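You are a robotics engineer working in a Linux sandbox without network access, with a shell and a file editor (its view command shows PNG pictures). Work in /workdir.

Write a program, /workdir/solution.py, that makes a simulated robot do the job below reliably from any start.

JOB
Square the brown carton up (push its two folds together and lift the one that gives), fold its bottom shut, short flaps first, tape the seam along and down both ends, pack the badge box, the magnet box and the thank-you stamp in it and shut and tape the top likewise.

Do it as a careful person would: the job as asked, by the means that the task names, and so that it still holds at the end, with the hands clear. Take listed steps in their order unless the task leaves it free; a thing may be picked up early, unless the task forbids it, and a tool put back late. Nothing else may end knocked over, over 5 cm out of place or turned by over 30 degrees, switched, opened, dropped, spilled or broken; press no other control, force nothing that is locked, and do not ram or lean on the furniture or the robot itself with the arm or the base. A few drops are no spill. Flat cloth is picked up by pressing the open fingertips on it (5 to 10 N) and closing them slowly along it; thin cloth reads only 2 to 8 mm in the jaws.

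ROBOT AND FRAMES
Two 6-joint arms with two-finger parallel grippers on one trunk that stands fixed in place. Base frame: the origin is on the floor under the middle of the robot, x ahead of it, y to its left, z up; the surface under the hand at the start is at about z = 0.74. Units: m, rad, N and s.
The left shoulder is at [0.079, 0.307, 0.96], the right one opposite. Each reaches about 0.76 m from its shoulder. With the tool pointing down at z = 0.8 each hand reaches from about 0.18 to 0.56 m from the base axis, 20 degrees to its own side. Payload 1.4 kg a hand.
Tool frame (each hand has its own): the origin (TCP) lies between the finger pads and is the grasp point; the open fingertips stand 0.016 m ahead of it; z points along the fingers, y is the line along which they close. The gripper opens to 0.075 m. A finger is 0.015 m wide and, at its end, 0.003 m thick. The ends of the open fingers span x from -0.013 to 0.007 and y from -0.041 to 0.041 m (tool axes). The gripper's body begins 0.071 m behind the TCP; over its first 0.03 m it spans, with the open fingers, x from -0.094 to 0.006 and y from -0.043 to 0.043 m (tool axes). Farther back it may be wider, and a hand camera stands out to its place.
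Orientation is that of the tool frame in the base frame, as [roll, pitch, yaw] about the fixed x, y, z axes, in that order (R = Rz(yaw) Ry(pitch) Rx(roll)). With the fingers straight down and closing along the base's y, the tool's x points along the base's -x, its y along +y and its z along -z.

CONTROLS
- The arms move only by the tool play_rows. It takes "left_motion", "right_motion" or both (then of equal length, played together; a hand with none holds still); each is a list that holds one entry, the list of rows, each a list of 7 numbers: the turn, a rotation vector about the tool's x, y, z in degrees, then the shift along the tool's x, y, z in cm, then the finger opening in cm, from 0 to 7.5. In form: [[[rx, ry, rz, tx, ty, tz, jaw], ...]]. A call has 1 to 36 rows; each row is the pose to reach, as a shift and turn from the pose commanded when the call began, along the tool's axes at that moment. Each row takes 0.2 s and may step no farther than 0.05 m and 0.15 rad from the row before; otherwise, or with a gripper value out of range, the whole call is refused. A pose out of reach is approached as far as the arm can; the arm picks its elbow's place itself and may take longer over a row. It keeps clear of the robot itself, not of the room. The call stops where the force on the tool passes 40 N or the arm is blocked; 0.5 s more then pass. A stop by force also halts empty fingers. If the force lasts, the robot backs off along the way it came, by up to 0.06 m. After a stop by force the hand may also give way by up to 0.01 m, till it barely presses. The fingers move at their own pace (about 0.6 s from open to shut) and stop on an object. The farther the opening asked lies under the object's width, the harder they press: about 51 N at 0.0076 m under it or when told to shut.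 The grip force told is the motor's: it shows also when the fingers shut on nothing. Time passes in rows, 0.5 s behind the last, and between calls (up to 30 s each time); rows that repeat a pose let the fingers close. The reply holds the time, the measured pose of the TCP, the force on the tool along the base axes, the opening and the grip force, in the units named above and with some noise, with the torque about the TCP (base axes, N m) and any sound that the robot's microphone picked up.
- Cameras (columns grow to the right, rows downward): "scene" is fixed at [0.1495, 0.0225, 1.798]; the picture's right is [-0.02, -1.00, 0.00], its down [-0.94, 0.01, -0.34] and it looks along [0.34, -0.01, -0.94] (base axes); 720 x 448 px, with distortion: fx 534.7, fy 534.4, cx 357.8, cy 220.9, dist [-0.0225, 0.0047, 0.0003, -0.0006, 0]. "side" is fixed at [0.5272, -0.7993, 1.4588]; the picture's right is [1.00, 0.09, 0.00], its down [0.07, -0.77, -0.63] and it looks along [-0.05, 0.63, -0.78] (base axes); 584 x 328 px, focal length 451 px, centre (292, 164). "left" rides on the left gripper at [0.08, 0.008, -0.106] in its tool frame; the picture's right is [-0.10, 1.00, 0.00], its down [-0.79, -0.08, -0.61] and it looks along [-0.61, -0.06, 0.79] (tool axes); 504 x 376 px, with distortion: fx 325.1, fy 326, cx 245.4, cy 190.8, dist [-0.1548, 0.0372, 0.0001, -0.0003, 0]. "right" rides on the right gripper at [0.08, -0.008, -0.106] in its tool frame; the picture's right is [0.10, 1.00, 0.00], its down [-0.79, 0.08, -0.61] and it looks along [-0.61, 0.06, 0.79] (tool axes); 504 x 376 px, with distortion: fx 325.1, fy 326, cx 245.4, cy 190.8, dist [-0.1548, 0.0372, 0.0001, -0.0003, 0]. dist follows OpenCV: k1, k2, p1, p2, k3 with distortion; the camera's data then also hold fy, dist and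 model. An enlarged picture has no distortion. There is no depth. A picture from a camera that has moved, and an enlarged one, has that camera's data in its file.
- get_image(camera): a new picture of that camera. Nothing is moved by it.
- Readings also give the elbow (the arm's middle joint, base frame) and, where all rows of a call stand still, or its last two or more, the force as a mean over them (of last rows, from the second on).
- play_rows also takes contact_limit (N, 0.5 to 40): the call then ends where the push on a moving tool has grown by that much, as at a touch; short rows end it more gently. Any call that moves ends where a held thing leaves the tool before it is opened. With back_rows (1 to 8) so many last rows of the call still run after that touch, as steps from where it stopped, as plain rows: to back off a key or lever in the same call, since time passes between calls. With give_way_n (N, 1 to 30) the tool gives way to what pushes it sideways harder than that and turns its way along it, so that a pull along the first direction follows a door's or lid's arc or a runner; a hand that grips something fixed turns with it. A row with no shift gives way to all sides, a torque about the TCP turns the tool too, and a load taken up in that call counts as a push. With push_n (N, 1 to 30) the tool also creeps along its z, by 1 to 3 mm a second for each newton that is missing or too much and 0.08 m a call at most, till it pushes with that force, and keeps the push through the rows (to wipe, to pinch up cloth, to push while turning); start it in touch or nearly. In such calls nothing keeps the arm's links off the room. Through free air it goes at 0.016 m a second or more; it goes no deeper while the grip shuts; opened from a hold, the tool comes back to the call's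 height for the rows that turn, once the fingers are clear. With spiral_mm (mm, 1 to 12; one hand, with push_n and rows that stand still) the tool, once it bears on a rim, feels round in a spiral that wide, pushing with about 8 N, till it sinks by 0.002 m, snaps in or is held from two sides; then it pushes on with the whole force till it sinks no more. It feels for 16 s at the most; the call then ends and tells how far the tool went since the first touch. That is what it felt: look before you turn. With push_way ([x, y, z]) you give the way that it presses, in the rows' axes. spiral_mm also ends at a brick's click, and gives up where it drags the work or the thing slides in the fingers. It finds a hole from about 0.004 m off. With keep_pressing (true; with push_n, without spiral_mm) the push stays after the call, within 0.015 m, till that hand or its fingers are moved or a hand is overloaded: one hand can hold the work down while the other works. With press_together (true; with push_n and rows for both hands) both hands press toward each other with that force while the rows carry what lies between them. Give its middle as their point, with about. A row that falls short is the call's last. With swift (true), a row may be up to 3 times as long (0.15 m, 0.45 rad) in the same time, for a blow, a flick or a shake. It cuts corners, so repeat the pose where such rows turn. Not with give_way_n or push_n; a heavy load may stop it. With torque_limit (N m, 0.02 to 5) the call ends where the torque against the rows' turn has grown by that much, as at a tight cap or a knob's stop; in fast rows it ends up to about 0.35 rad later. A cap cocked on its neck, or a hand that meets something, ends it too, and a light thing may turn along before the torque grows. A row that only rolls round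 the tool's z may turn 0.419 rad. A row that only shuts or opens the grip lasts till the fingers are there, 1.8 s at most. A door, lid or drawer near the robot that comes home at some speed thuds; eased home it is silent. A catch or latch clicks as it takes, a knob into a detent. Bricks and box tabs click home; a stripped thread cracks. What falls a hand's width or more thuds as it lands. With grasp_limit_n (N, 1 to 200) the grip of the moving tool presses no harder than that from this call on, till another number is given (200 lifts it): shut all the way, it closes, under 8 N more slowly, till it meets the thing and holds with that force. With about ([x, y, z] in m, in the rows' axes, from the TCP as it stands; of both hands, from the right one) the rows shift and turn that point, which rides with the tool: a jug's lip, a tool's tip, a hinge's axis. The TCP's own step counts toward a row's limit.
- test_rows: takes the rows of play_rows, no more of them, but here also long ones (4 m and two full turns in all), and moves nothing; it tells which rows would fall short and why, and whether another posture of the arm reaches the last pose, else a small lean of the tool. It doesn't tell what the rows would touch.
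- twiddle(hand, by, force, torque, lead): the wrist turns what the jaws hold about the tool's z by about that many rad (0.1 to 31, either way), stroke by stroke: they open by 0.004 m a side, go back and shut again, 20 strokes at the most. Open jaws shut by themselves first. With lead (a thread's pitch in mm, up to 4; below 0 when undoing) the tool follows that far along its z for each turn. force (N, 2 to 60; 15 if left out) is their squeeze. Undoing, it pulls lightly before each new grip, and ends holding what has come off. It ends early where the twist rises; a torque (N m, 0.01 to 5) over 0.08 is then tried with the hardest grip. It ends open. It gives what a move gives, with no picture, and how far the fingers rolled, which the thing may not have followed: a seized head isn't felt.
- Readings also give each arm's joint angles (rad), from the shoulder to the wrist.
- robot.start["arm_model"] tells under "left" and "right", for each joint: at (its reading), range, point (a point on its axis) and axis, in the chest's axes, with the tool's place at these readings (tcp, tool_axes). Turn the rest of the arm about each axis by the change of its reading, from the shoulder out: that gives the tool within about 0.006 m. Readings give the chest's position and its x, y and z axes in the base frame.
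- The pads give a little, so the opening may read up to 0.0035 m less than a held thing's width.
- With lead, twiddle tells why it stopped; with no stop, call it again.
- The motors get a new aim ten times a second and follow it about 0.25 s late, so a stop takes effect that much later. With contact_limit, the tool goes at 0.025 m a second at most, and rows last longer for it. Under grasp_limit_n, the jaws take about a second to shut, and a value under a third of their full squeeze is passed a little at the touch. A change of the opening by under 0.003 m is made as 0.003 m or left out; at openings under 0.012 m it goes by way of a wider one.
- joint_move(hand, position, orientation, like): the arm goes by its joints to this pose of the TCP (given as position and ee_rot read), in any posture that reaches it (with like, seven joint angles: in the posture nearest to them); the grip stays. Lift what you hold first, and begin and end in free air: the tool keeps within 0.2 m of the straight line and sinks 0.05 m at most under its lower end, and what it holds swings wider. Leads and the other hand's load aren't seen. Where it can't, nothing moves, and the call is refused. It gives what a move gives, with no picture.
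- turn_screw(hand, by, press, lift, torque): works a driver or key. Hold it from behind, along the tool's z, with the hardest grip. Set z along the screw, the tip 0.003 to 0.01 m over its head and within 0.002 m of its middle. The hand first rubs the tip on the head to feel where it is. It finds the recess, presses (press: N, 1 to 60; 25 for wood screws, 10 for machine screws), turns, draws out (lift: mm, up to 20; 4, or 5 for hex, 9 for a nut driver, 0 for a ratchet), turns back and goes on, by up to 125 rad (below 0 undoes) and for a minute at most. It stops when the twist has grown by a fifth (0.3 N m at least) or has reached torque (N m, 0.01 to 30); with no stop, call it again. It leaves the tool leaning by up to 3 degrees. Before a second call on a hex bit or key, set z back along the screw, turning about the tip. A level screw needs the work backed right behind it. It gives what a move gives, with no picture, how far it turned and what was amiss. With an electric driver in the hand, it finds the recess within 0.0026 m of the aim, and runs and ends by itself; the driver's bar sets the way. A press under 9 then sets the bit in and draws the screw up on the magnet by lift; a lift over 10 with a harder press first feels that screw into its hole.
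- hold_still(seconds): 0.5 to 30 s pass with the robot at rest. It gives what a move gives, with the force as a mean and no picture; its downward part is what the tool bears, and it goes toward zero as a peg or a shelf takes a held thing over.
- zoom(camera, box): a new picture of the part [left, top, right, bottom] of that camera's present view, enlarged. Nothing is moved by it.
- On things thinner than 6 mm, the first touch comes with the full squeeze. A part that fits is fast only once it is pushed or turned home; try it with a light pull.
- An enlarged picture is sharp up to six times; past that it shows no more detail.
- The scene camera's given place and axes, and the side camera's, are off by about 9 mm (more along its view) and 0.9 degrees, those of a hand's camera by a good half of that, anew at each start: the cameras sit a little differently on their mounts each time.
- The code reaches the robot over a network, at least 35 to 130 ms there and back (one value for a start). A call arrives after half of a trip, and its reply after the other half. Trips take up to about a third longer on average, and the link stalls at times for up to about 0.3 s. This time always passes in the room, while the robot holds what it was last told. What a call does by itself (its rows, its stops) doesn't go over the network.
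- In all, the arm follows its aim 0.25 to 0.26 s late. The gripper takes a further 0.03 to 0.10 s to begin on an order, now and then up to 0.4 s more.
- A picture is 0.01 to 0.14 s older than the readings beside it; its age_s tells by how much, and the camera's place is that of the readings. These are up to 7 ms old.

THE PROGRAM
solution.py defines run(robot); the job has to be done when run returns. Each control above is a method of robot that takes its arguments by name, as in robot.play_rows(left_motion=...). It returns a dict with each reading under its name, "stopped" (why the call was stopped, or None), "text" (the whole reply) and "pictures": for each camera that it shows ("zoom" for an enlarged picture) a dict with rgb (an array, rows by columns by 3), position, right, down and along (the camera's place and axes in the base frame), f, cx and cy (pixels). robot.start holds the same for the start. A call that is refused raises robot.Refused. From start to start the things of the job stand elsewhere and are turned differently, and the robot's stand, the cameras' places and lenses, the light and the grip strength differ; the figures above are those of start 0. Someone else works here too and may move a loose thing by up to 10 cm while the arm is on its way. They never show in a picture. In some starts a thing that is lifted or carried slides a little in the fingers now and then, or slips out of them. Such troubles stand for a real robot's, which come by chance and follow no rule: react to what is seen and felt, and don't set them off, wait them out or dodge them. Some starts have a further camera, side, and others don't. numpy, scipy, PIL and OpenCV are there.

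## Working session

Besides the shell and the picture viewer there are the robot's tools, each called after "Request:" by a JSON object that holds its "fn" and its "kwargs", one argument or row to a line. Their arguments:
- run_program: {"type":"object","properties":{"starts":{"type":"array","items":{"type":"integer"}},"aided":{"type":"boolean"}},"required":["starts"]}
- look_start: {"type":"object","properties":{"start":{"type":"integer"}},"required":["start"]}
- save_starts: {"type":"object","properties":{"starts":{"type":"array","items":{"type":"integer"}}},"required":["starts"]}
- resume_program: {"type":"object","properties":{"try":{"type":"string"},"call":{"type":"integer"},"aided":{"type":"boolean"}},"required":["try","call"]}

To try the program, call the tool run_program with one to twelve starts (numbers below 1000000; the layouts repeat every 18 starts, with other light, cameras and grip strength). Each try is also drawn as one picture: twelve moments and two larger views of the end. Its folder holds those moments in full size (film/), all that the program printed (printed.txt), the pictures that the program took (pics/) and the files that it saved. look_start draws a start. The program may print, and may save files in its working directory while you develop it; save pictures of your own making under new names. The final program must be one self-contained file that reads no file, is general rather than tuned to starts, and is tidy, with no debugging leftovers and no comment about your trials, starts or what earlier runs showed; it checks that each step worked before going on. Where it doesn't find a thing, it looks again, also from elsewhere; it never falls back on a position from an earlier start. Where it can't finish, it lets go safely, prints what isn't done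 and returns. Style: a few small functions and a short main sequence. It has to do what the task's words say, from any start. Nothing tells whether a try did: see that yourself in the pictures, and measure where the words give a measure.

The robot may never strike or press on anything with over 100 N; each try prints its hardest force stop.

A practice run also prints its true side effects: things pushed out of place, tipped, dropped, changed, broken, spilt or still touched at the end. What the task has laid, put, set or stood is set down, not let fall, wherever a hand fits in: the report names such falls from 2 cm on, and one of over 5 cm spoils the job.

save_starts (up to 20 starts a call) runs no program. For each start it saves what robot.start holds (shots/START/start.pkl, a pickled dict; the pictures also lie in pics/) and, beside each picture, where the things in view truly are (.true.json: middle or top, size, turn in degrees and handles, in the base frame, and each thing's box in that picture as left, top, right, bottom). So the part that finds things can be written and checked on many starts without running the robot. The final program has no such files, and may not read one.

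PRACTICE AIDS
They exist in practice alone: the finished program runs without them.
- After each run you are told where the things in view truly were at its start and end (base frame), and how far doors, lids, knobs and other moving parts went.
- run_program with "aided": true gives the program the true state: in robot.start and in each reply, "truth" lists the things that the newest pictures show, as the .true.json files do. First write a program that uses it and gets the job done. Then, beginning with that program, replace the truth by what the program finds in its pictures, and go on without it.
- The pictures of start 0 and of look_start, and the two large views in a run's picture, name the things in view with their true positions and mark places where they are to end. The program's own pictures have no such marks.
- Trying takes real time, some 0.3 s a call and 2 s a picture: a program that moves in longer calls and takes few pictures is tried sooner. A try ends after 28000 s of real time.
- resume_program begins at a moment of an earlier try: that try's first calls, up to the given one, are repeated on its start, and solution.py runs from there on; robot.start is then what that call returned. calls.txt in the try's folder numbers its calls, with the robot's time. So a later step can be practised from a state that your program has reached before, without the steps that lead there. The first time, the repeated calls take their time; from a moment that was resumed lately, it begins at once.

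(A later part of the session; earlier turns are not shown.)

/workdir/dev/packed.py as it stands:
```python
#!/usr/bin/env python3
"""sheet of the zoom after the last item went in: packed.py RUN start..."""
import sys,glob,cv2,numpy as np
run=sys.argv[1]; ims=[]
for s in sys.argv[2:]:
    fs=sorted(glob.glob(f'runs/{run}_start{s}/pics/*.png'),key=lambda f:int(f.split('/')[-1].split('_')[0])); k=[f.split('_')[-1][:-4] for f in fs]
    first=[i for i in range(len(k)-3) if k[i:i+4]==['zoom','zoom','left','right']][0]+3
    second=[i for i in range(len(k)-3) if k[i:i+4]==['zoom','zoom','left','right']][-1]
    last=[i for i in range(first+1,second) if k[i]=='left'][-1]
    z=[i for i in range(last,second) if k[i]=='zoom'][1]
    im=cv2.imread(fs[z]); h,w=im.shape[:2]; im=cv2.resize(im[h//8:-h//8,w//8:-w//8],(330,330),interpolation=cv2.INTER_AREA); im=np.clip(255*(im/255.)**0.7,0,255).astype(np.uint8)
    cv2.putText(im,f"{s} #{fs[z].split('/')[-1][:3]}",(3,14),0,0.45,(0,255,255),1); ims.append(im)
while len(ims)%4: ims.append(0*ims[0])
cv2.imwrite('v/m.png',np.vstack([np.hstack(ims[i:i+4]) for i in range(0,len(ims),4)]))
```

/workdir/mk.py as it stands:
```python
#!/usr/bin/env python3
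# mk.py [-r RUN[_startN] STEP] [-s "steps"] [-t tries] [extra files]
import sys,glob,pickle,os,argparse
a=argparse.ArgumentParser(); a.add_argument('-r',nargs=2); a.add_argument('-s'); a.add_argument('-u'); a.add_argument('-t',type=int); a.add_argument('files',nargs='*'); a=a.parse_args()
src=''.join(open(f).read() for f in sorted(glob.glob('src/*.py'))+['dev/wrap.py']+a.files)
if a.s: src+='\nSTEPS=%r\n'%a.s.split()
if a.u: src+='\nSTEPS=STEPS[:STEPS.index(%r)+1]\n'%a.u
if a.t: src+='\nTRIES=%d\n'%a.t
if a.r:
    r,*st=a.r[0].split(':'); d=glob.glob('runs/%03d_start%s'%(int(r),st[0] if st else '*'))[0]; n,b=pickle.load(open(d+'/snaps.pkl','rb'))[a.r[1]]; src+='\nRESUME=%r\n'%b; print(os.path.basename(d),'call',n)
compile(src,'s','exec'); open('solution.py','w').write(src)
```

```bash
cd /workdir && cat dev/ends.py | head -40; ls runs/132_start101/pics | sed -n 1,200p | tr '\n' ' '; cat src/3_look*
```

```text
#!/usr/bin/env python3
"""sheet of the check_tape pictures: ends.py RUN start..."""
import sys,glob,re,cv2,numpy as np
run=sys.argv[1]; rows=[]
for s in sys.argv[2:]:
    fs=sorted(glob.glob(f'runs/{run}_start{s}/pics/*.png'),key=lambda f:int(f.split('/')[-1].split('_')[0])); k=[f.split('_')[-1][:-4] for f in fs]
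    idx=[i for i in range(len(k)-3) if k[i:i+4]==['zoom','zoom','left','right']]
    row=[]
    for i in (idx[0],idx[-1]) if idx else ():
        for j in (1,2,3):
            im=cv2.imread(fs[i+j]); im=cv2.resize(im,(260,260) if j==1 else (330,260),interpolation=cv2.INTER_AREA)
            cv2.putText(im,f"{s} #{fs[i+j].split('/')[-1][:3]} n{len(idx)}",(3,14),0,0.45,(0,255,255),1); row.append(im)
    rows.append(np.hstack(row))
cv2.imwrite('v/m.png',np.vstack(rows))
000_left.json 000_left.png 000_right.json 000_right.png 000_scene.json 000_scene.png 000_side.json 000_side.png 003_scene.json 003_scene.png 004_zoom.json 004_zoom.png 007_left.json 007_left.png 011_left.json 011_left.png 014_left.json 014_left.png 017_left.json 017_left.png 021_left.json 021_left.png 024_left.json 024_left.png 028_left.json 028_left.png 031_left.json 031_left.png 035_left.json 035_left.png 039_right.json 039_right.png 043_right.json 043_right.png 046_right.json 046_right.png 049_right.json 049_right.png 053_right.json 053_right.png 056_right.json 056_right.png 060_right.json 060_right.png 063_right.json 063_right.png 067_right.json 067_right.png 069_zoom.json 069_zoom.png 073_scene.json 073_scene.png 075_left.json 075_left.png 091_scene.json 091_scene.png 093_left.json 093_left.png 105_left.json 105_left.png 107_left.json 107_left.png 118_left.json 118_left.png 131_zoom.json 131_zoom.png 132_scene.json 132_scene.png 133_zoom.json 133_zoom.png 140_scene.json 140_scene.png 141_zoom.json 141_zoom.png 157_zoom.json 157_zoom.png 158_zoom.json 158_zoom.png 170_zoom.json 170_zoom.png 176_zoom.json 176_zoom.png 177_zoom.json 177_zoom.png 189_zoom.json 189_zoom.png 190_zoom.json 190_zoom.png 200_zoom.json 200_zoom.png 213_zoom.json 213_zoom.png 226_zoom.json 226_zoom.png 227_zoom.json 227_zoom.png 228_scene.json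 228_scene.png 230_right.json 230_right.png 242_zoom.json 242_zoom.png 243_scene.json 243_scene.png 245_scene.json 245_scene.png 246_right.json 246_right.png 248_scene.json 248_scene.png 249_right.json 249_right.png 251_scene.json 251_scene.png 252_right.json 252_right.png 254_scene.json 254_scene.png 255_right.json 255_right.png 257_scene.json 257_scene.png 258_right.json 258_right.png 260_scene.json 260_scene.png 261_right.json 261_right.png 264_right.json 264_right.png 272_zoom.json 272_zoom.png 283_zoom.json 283_zoom.png 285_zoom.json 285_zoom.png 316_zoom.json 316_zoom.png 331_zoom.json 331_zoom.png 372_zoom.json 372_zoom.png 373_zoom.json 373_zoom.png 375_left.json 375_left.png 376_right.json 376_right.png 379_zoom.json 379_zoom.png 389_zoom.json 389_zoom.png 399_zoom.json 399_zoom.png 400_zoom.json 400_zoom.png 401_zoom.json 401_zoom.png 403_left.json 403_left.png 409_zoom.json 409_zoom.png 417_zoom.json 417_zoom.png 426_zoom.json 426_zoom.png 427_zoom.json 427_zoom.png 429_left.json 429_left.png 437_zoom.json 437_zoom.png 446_zoom.json 446_zoom.png 449_left.json 449_left.png 455_zoom.json 455_zoom.png 462_zoom.json 462_zoom.png 475_zoom.json 475_zoom.png 476_zoom.json 476_zoom.png 489_zoom.json 489_zoom.png 501_zoom.json 501_zoom.png 502_zoom.json 502_zoom.png 504_right.json 504_right.png 512_zoom.json 512_zoom.png 522_zoom.json 522_zoom.png 524_zoom.json 524_zoom.png 557_zoom.json 557_zoom.png 
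# ---- finding things, and finding out how the arms and cameras are off

CAMERA = np.array([0.08, 0, -0.106])
GAZE = frame([-0.42, 0, 0.91], Y)
MIDDLE = np.array([0.4, -0.1, TABLE])


def gaze(target, eye, roll):
    """The aim that has the hand's camera at eye and target in its picture, above the fingers."""
    towards = unit(target - eye)
    R = turn(roll * DEG * towards) @ frame(towards, cross(Z, towards + 0.3 * X)) @ GAZE.T
    return Aim(eye - R @ CAMERA, R)


def survey_aims(arm, target, count=9):
    """Safe poses that show target, as different from each other as the joints allow."""
    random, aims, joints = np.random.default_rng(0), [], []
    for _ in range(1500):
        eye = np.array([random.uniform(0.15, 0.45), arm.side * random.uniform(-0.15, 0.35), random.uniform(0.95, 1.15)])
        aim = gaze(target, eye, random.uniform(-150, 150))
        hand = aim.p + np.vstack([HAND_OUTLINE, TIP]) @ aim.R.T
        if hand[:, 0].max() < 0.5 and hand[:, 2].min() > 0.87 and (arm.side * hand[:, 1]).min() > -0.17 \
                and aim.p[0] > 0.22 and norm((aim.p - arm.shoulder)[:2]) > 0.2 and arm.ease([aim]) > 0.1:
            aims.append(aim)
            joints.append(arm.motors(aim)[0] * [1, 1, 1, 1, 2, 1])
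    joints = np.array(joints)
    distances = np.array([norm(aim.p - target) for aim in aims])
    chosen = [int(np.argmin(distances))]
    while len(chosen) < count:
        apart = np.linalg.norm(joints[:, None] - joints[chosen], axis=2).min(1)
        chosen.append(int(np.argmax(apart / distances)))
    return [aims[i] for i in sorted(chosen, key=lambda i: joints[i][5])]


def spot(view, shape, colour, near, span, yaws, least=1.0):
    """The x, y and yaw of a thing within span of near, or None if the view does not show it."""
    score, place = search(view, shape, colour, near, span, yaws)
    if score < least:
        return None
    found = fit([view], shape, colour, place, [0.01, 0.01, 0.15], (0.012, 0.008, 0.005, 0.003), gap=0.005)
    return found.x if found.seen > 0.3 else None


def views_around(rig, arm):
    """The scene camera's view, and then more from a hand's camera and from above while that arm is out of the way."""
    rig.rest()
    yield rig.overview()
    for y in (0.2, 0.6, 0.33, -0.1, 0.46, 0.06):
        target, eye = np.array([0.42, arm.side * y, TABLE]), np.array([0.27, arm.side * (0.12 + 0.6 * y), 1.15])
        aim, = arm.easiest([gaze(target, eye, arm.side * roll)] for roll in (90, -90))
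        rig.travel({arm: aim._replace(jaw=OPEN)}, hold=1)
        yield rig.overview()
        yield rig.look(arm)


def find(rig, arm, name, spotter):
    """Looks for a thing, from one place after the other."""
    for view in views_around(rig, arm):
        place = spotter(view)
        if place is not None:
            return place
    raise Trouble(f'the {name} is nowhere to be seen')


def slot_darkness(view, x, y, yaw):
    """How dark the slots between the upper flaps are, if the flat carton lies this way round."""
    along, across = np.meshgrid(np.r_[-0.115:-0.06:0.005, 0.06:0.115:0.005], np.arange(-0.012, 0.012, 0.001))
    up = heading(yaw)
    points = [x, y, TABLE + 0.01] + along[..., None] * up + (0.035 + across[..., None]) * cross(Z, up)
    light = sample(view.light, view.project(points)) + 1
    return np.median(1 - light.min(0) / np.median(light, 0))


def fit_flat(view, place):
    """The flat carton's x, y and yaw, or None; the camera may be nearer or farther than it is said to be."""
    found = fit([view], lying_carton, 'brown', np.r_[place, 0], [0.02, 0.02, 0.1, 0.02],
                poses=lambda x: [(view.p + x[3] * unit(on_table(place) - view.p), view.R)])
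    return found.x[:3] if found.seen > 0.3 else None


def spot_flat(view):
    score, place = search(view, lying_carton, 'brown', MIDDLE, 0.35, np.arange(-90, 90, 5) * DEG)
    place = fit_flat(view, place) if score > 1 else None
    if place is None:
        return None
    yaw = max((place[2], wrap(place[2] + np.pi)), key=lambda yaw: slot_darkness(view, *place[:2], yaw))
    return np.r_[place[:2], yaw]


def find_flat(rig):
    """The flat carton's x, y and yaw, and an enlarged view of it."""
    place = find(rig, rig.right, 'carton', spot_flat)
    rig.rest()
    view = rig.overview(on_table(place), 0.55)
    place = fit_flat(view, place)
    check(place is not None, 'the carton does not lie flat where it was seen')
    return place, view


def on_table(place, height=0.0):
    return np.array([place[0], place[1], TABLE + height])


def survey(rig, arm, target):
    views = []
    for aim in survey_aims(arm, target):
        try:
            rig.swing(arm, aim)
        except rig.robot.Refused:
            continue
        rig.go(arm, aim, hold=0)
        views.append(rig.look(arm))
    rig.swing(arm, arm.home)
    return views


def calibrate(rig):
    """Looks at the flat carton from many sides and works out how the arms and cameras differ from their readings."""
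    for arm in rig.arms:
        rig.swing(arm, arm.home)
    place, view = find_flat(rig)
    views = [view] + survey(rig, rig.left, on_table(place)) + survey(rig, rig.right, on_table(place))
    later = fit_flat(rig.overview(on_table(place), 0.55), place)
    check(later is not None and norm((later - place) * [1, 1, 0.2]) < 0.002, 'the carton moved while it was measured')

    def errors(x):
        return dict(zip((None, rig.left, rig.right), np.split(x[3:], [6, 6 + len(ARM_DOUBT)])))

    found = fit(views, lying_carton, 'brown', np.r_[place, np.zeros(6 + 2 * len(ARM_DOUBT))],
                np.r_[0.03, 0.03, 0.1, SCENE_DOUBT, ARM_DOUBT, ARM_DOUBT],
                (0.05, 0.04, 0.03, 0.02, 0.012, 0.006, 0.004, 0.003),
                lambda x: [view.placed(errors(x)[view.arm]) for view in views])
    note('cal', found, views=views, poses=[view.placed(errors(found.x)[view.arm]) for view in views])  #dev
    check(found.matched > 0.6 and found.seen > 0.3, 'the cameras do not agree on where the carton is')
    rig.scene_error, rig.left.error, rig.right.error = errors(found.x).values()
    rig.places['carton'] = found.x[:3]
    for arm in rig.arms:
        rig.swing(arm, arm.home)
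```

```bash
cd /workdir && python3 dev/ends.py 132 90 91 92 93 94 95
```

```text
(no output)
```

View /workdir/v/m.png

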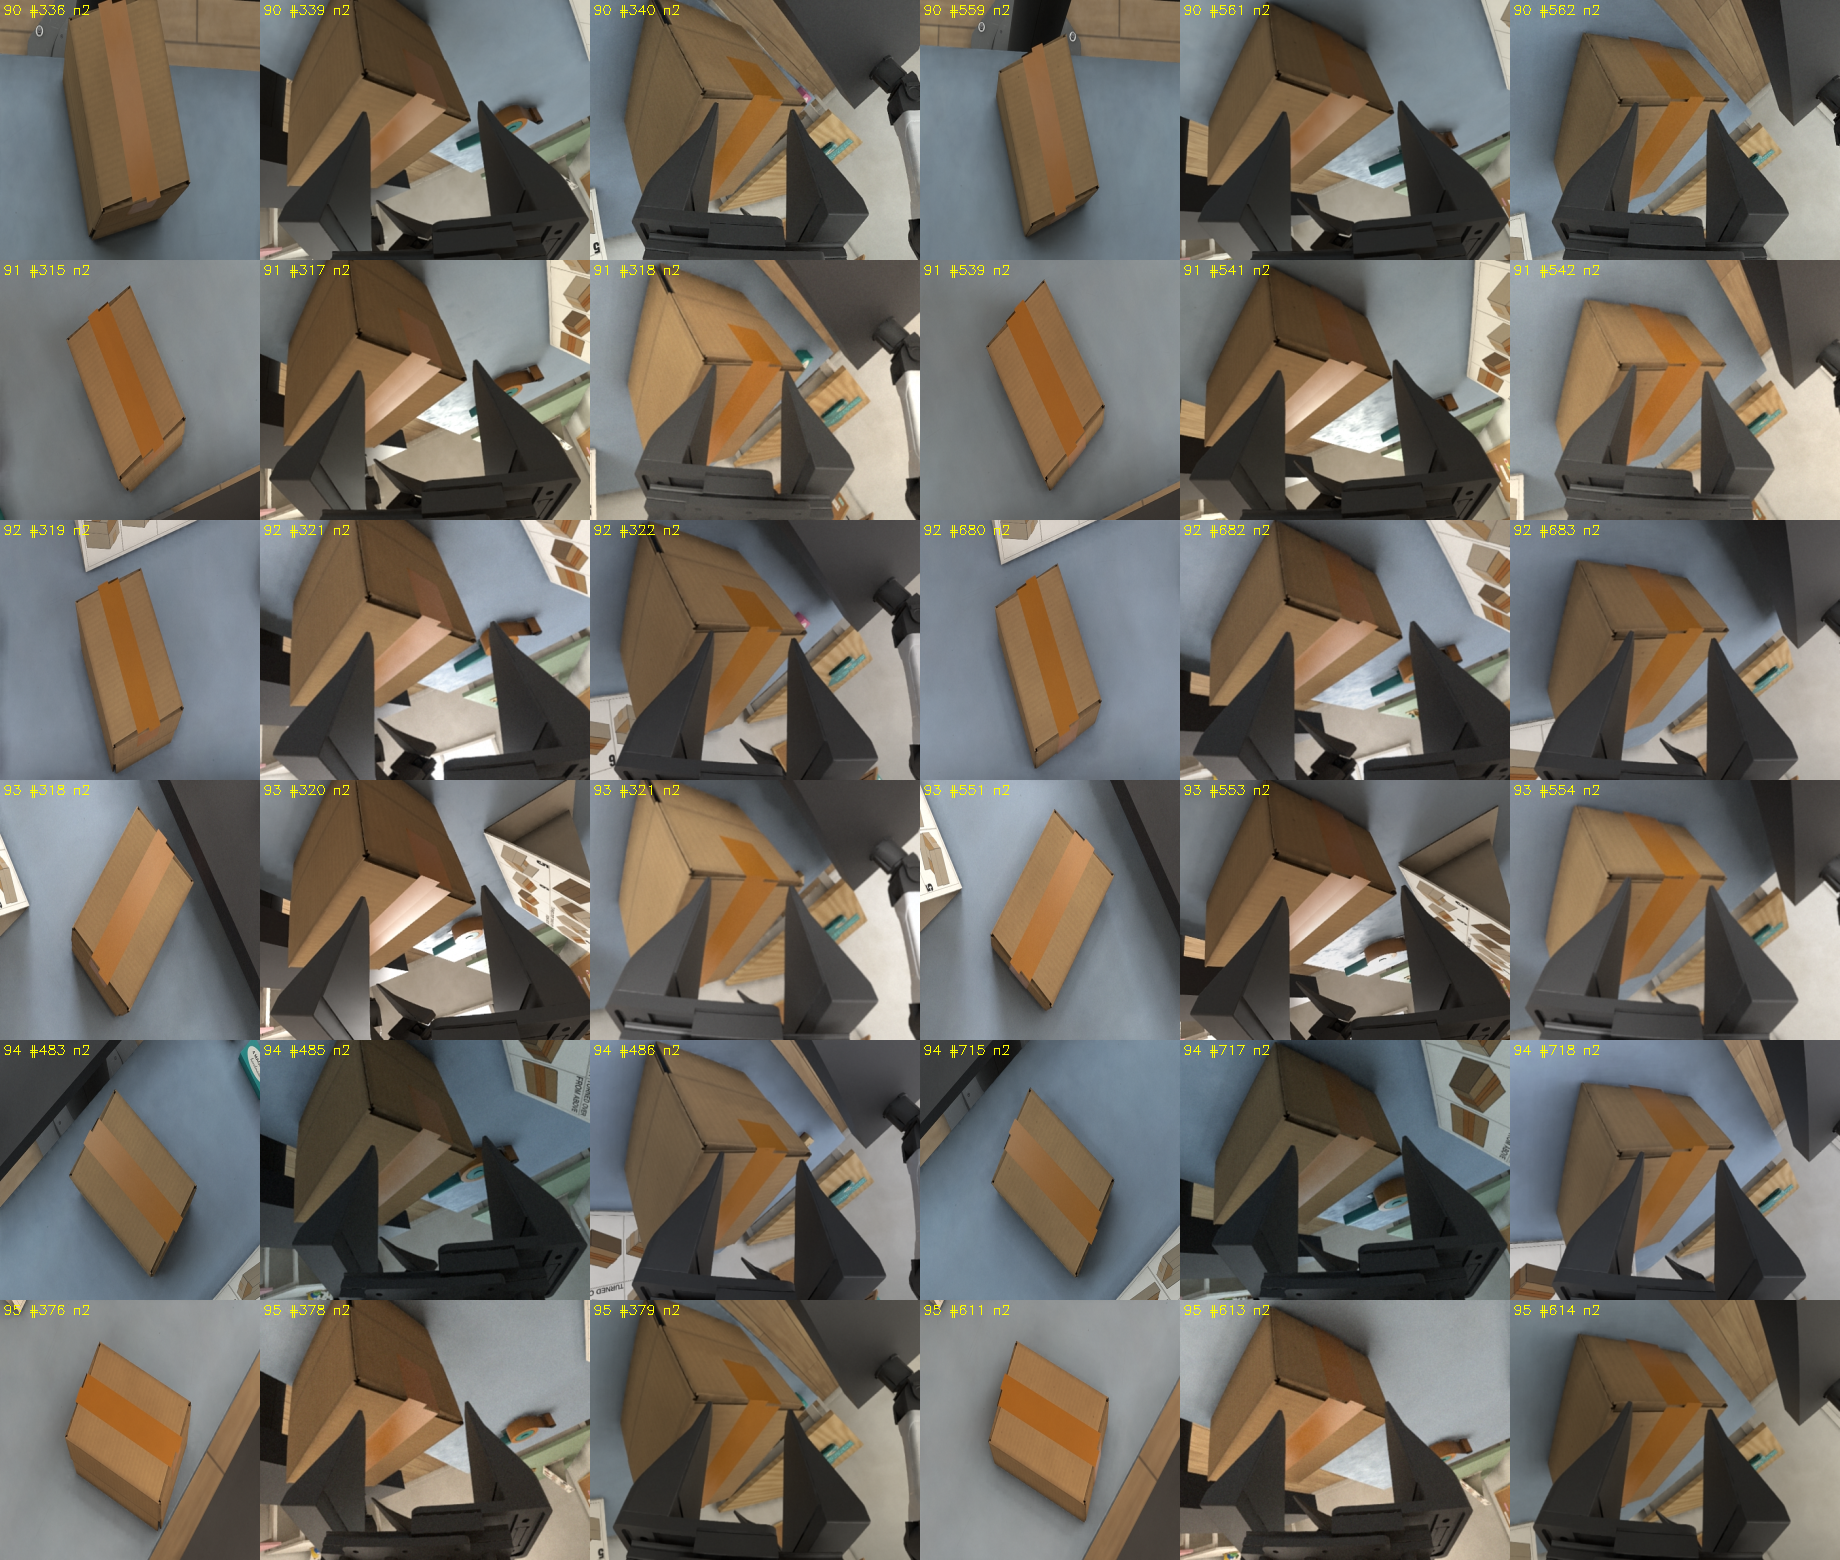

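```bash
cd /workdir && python3 dev/ends.py 132 96 97 98 99 100 101 && cp v/m.png v/e2.png && python3 dev/packed.py 132 90 91 92 93 94 95 96 97 98 99 100 101
```

```text
(no output)
```

View /workdir/v/e2.png

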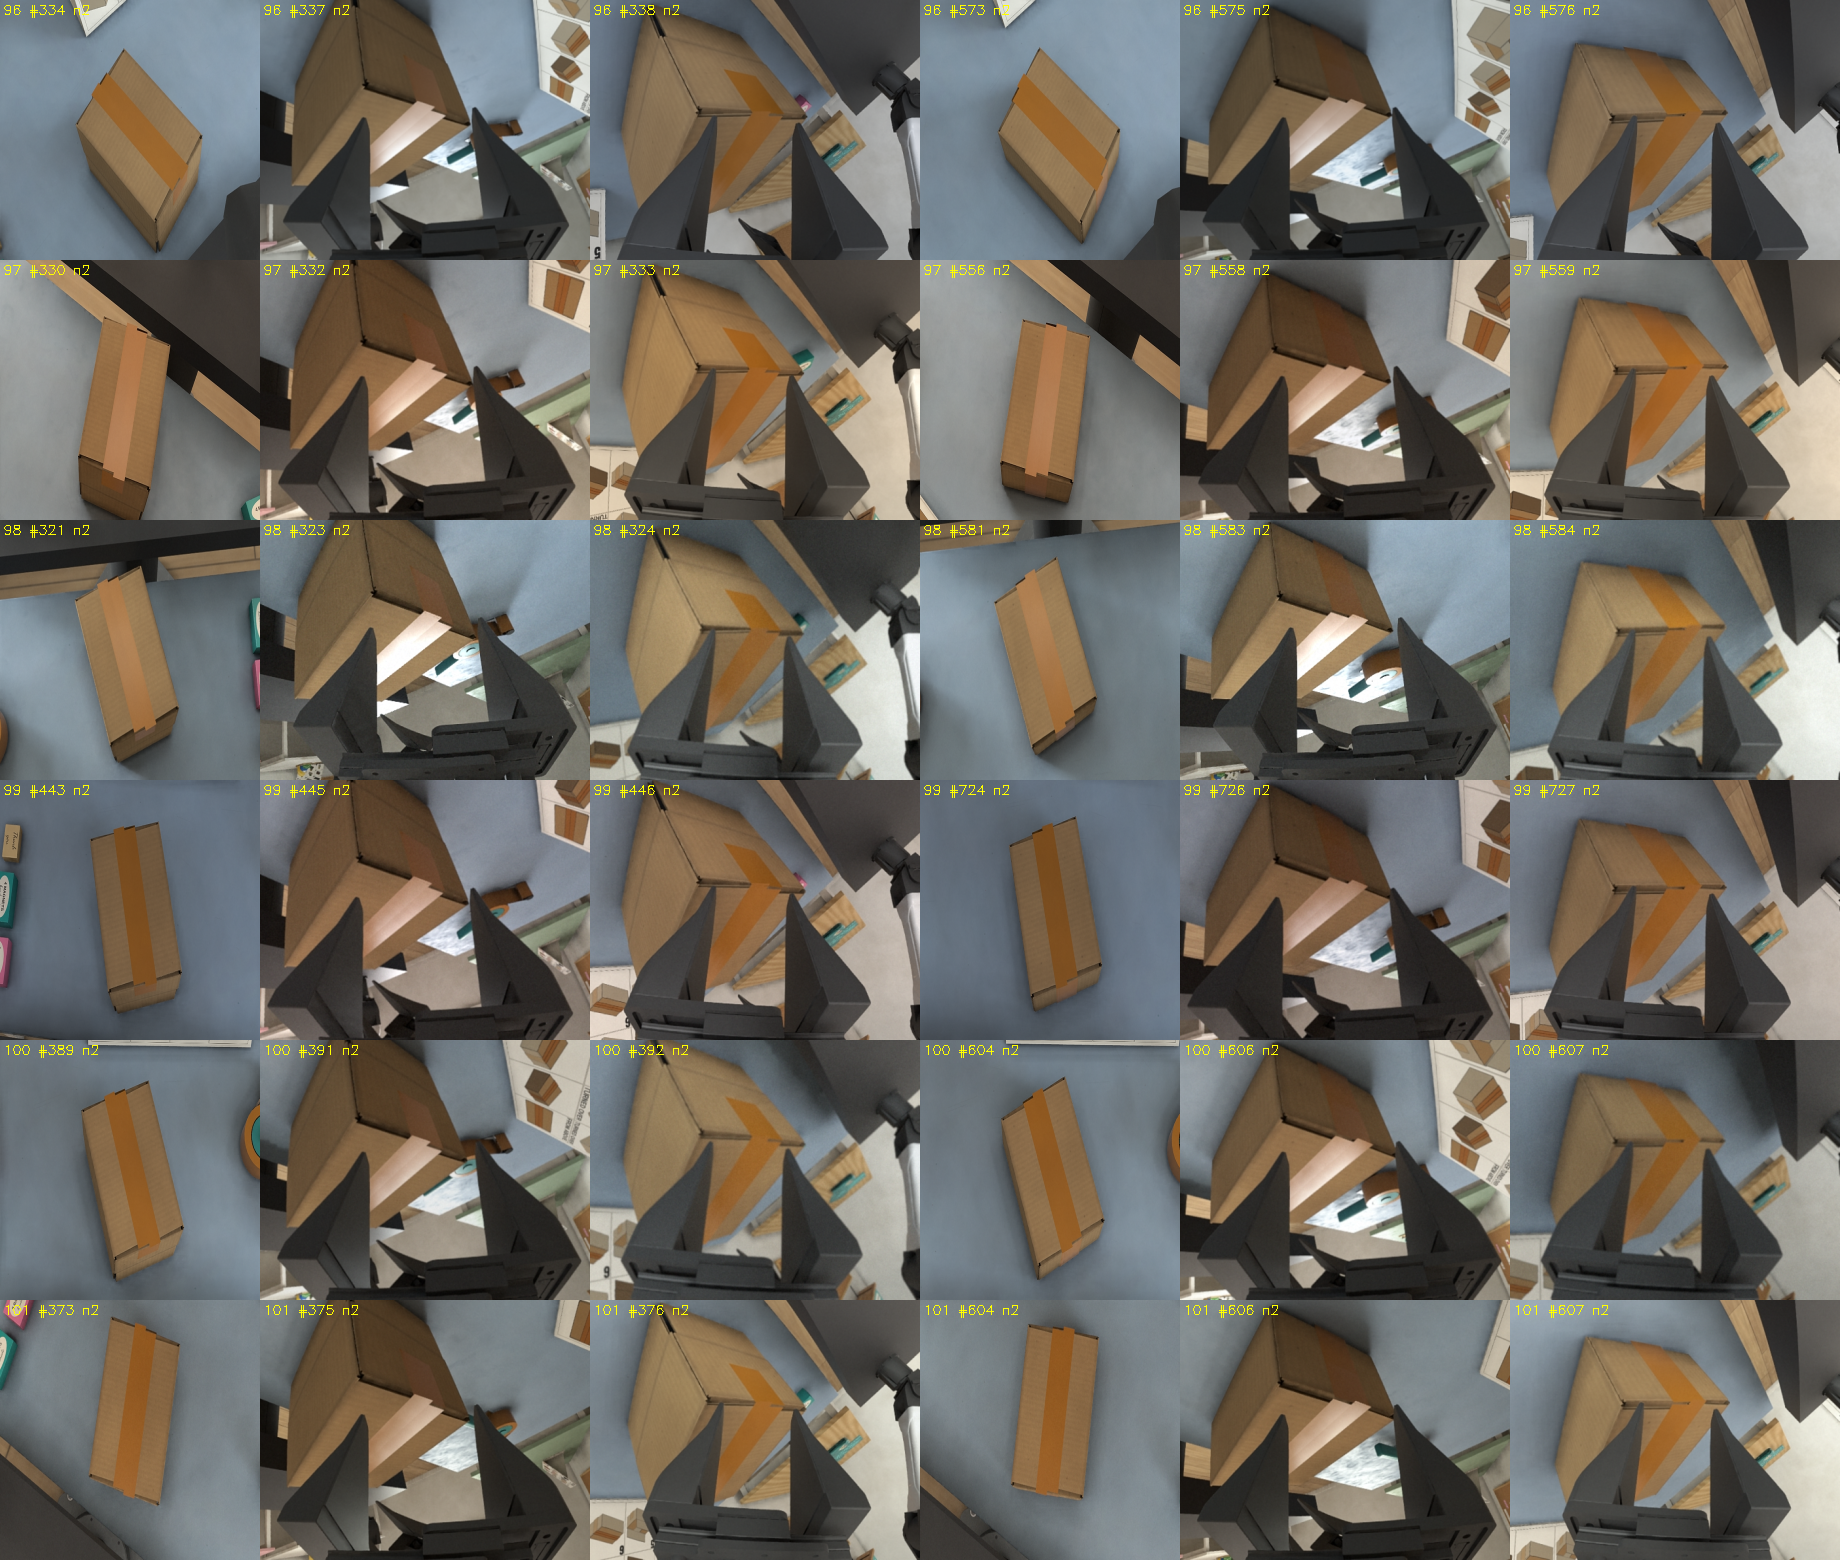

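View /workdir/v/m.png

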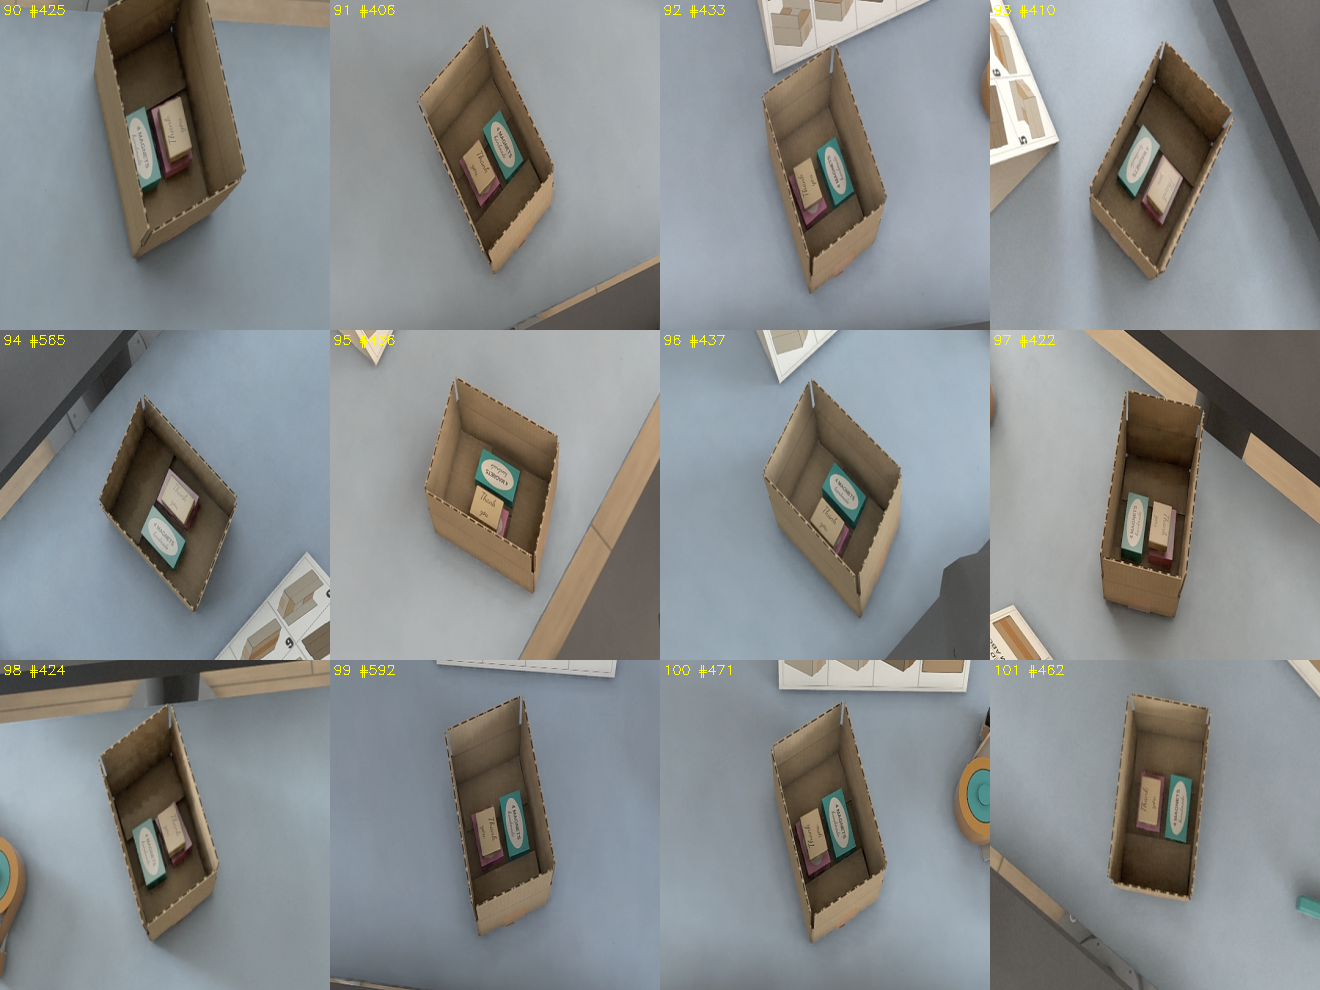

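```bash
cd /workdir && ./mk.py && cat src/5_square*
```

```text
# ---- squaring the carton up

FLAT_PLACE = np.array([0.385, -0.075, 0.0])


def slide_flat(rig, place):
    """Slides the flat carton towards its place with a fingertip of each hand."""
    swing = np.clip(-place[2], -40 * DEG, 40 * DEG)
    way = on_table(FLAT_PLACE) - 0.045 * X * (abs(place[2]) > 35 * DEG) - on_table(place)

    def point(arm, share):
        middle = on_table(place) + way * share + max(0.335 - place[0], 0) * heading(swing * share)
        return middle + 0.105 * arm.side * cross(Z, heading(swing * (share - 0.5)))

    def finger(arm, tilt, share, height, force=0):
        push = force * (0.4 * (share > 0) * unit(point(arm, 1) - point(arm, 0)) - Z)
        return touch(point(arm, share) + height * Z, frame(lean(X - arm.side * Y, tilt), Y + arm.side * X / 3), push, 0)

    def fingers(*state):
        return {arm: finger(arm, tilt, *state) for arm, tilt in tilts.items()}

    tilts = {arm: max((20, 28, 36, 44), key=lambda tilt: min(0.1, arm.ease([finger(arm, tilt, 0, 0.011, 3.5)])))
             for arm in rig.arms}
    rig.travel(fingers(0, 0.09))
    rig.move([fingers(0, 0.016), fingers(0, 0.011, 3.5)], step=0.02, rows=2)
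    rig.move([fingers(share, 0.011, 3.5) for share in (0.25, 0.5, 0.75, 1)], step=0.015, hold=2)
    rig.move([fingers(1, 0.08)], hold=0)


def centre_flat(rig):
    """Brings the flat carton between the arms, its bottom towards the robot."""
    for slides in range(9):
        place = rig.places['carton'] = find_flat(rig)[0]
        note('flat', place)  #dev
        if (np.abs(place - FLAT_PLACE) < [0.018, 0.025, (5 if slides < 5 else 8) * DEG]).all():
            return place
        slide_flat(rig, place)
    raise Trouble('the flat carton could not be brought between the arms')


def find_lying(rig, corner):
    """The x, y and yaw of the carton on its side, and the angle of its corners."""
    x, y, yaw = rig.places['carton'][:3]
    rig.rest()
    view = rig.overview(np.array([x, y, TABLE + 0.06]), 0.62)
    fits = []
    for angle in {corner, *np.radians([2, 35, 65, 90, 110])}:
        place = search(view, lambda *place: lying_carton(*place, angle), 'brown', np.array([x, y]), 0.14,
                       yaw + np.arange(-30, 31, 5) * DEG)[1]
        fits.append(fit([view], lying_carton, 'brown', np.r_[place, angle], [0.02, 0.02, 0.1, 0.2]))
    best = max(fits, key=lambda found: found.seen)
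    note('lying', best.x, best.seen, sorted(round(f.seen, 2) for f in fits))  #dev
    check(best.seen > 0.4, 'the carton does not lie as it should')
    rig.places['carton'] = best.x[:3]
    return best.x


def bend_corners(rig, place):
    """Pushes the two folds together, lifts the right one and bends the corners as far as they go."""
    *_, yaw, corner = place
    up, left = heading(yaw), cross(Z, heading(yaw))
    pivot = on_table(place, CARD) + (WIDTH / 2 * np.cos(corner) - LENGTH / 2) * left
    level = np.zeros(2)

    def fingers(angle, force, gap=0.0, above=0.0, down=(0, 0)):
        wall_angle = min(angle, 106 * DEG)
        wall, floor = turn(-wall_angle * up) @ -left, turn((angle - wall_angle) * up) @ left
        early, late = np.interp(angle, [0.15, 0.5], [1, 0]), np.interp(angle, [0.35, 1.35], [0, 1])
        tips = np.outer(level + above, Z) + np.outer(np.multiply(gap, [1, -1]), left) + pivot + [
            (LENGTH + 0.001 + 0.004 * late) * floor + 0.006 * late * wall,
            (WIDTH + 0.001 - 0.013 * late) * wall - 0.004 * late * left - (0.009 - 0.009 * early) * Z]
        push = force * unit(tips[1] - tips[0])
        return {rig.left: touch(tips[0], frame(lean(-left, 45) + 0.3 * late * up, left),
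                                push - down[0] * Z, 0, TIP - 0.0025 * Y),
                rig.right: touch(tips[1], frame(lean(left, 4 + 18 * early + 4 * late) + 0.15 * late * up, left),
                                 -push - down[1] * Z, 0, TIP + 0.0025 * Y)}

    def folds_give(force):
        rig.move([fingers(FLAT, 7, down=(2.5, 0))], step=0.008, rows=3, hold=2)
        flat = rig.span()
        note('span', flat)  #dev
        check(abs(flat - LENGTH - WIDTH) < 0.025, 'the folds are not between the fingers')
        rig.move([fingers(8 * DEG, 10, down=(2.5, -0.7)), fingers(9 * DEG, force, down=(2.5, -0.7))], rows=3, hold=2)
        flat = rig.span()
        rig.move([fingers(16 * DEG, force, down=(2, 0)), fingers(30 * DEG, force - 4, down=(1, 0))], step=0.008)
        note('span', force, flat, rig.span())  #dev
        return flat - rig.span() > 0.005

    rig.travel(fingers(corner, 0, 0.03, 0.1))
    rig.move([fingers(corner, 0, 0.015, 0.015)], step=0.02)
    if corner > 15 * DEG:
        rig.move([fingers(corner, 0, 0.012, 0.003), fingers(corner, 0, 0.002)], step=0.005)
    else:
        gaps = 0.009, 0.012
        rig.move([fingers(FLAT, 0, gaps, (0.003, -0.0045)), fingers(FLAT, 0, gaps, (-0.002, -0.0095), (3, 3))],
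                 rows=2, hold=2)
        level += [arm.pose()[0][2] - arm.aim.p[2] - 0.002 for arm in rig.arms]
        note('level', level)  #dev
        pivot += 0.011 * left  # The leaning left finger would judder over the table, so the carton is pushed to it.
        rig.move([fingers(FLAT, 0, (0, 0.021), 0, (2, 0)), fingers(FLAT, 1, (0, -0.002), 0, (2, 0))],
                 step=0.005, rows=3)
        if not any(map(folds_give, (24, 28, 30))):
            rig.move([fingers(corner, 8), fingers(corner, 0, 0.01)], step=0.01)
            raise Trouble('the folds did not give')
    rig.move([fingers(angle * DEG, np.interp(angle, [35, 50, 70, 105], [9, 6, 4, 2]))
              for angle in range(42, 147, 8) if angle * DEG > corner + 0.05], step=0.012, hold=5)
    rig.move([fingers(angle * DEG, 1.5) for angle in range(138, 105, -8)]
             + [fingers(95 * DEG, 0), fingers(80 * DEG, 0, 0.015)], step=0.012, hold=0)
    rig.shift({arm: 0.04 * arm.side * left + 0.04 * Z for arm in rig.arms})


def square(rig):
    """Opens the carton, and bends its corners past square until they spring back to just that."""
    place = find_lying(rig, FLAT)
    for _ in range(4):
        if place[3] < 15 * DEG:
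            place[:3] = centre_flat(rig)
        if place[3] < 85 * DEG:
            bend_corners(rig, place)
            place = find_lying(rig, 85 * DEG)
    check(place[3] > 75 * DEG, 'the carton does not stay square')
```

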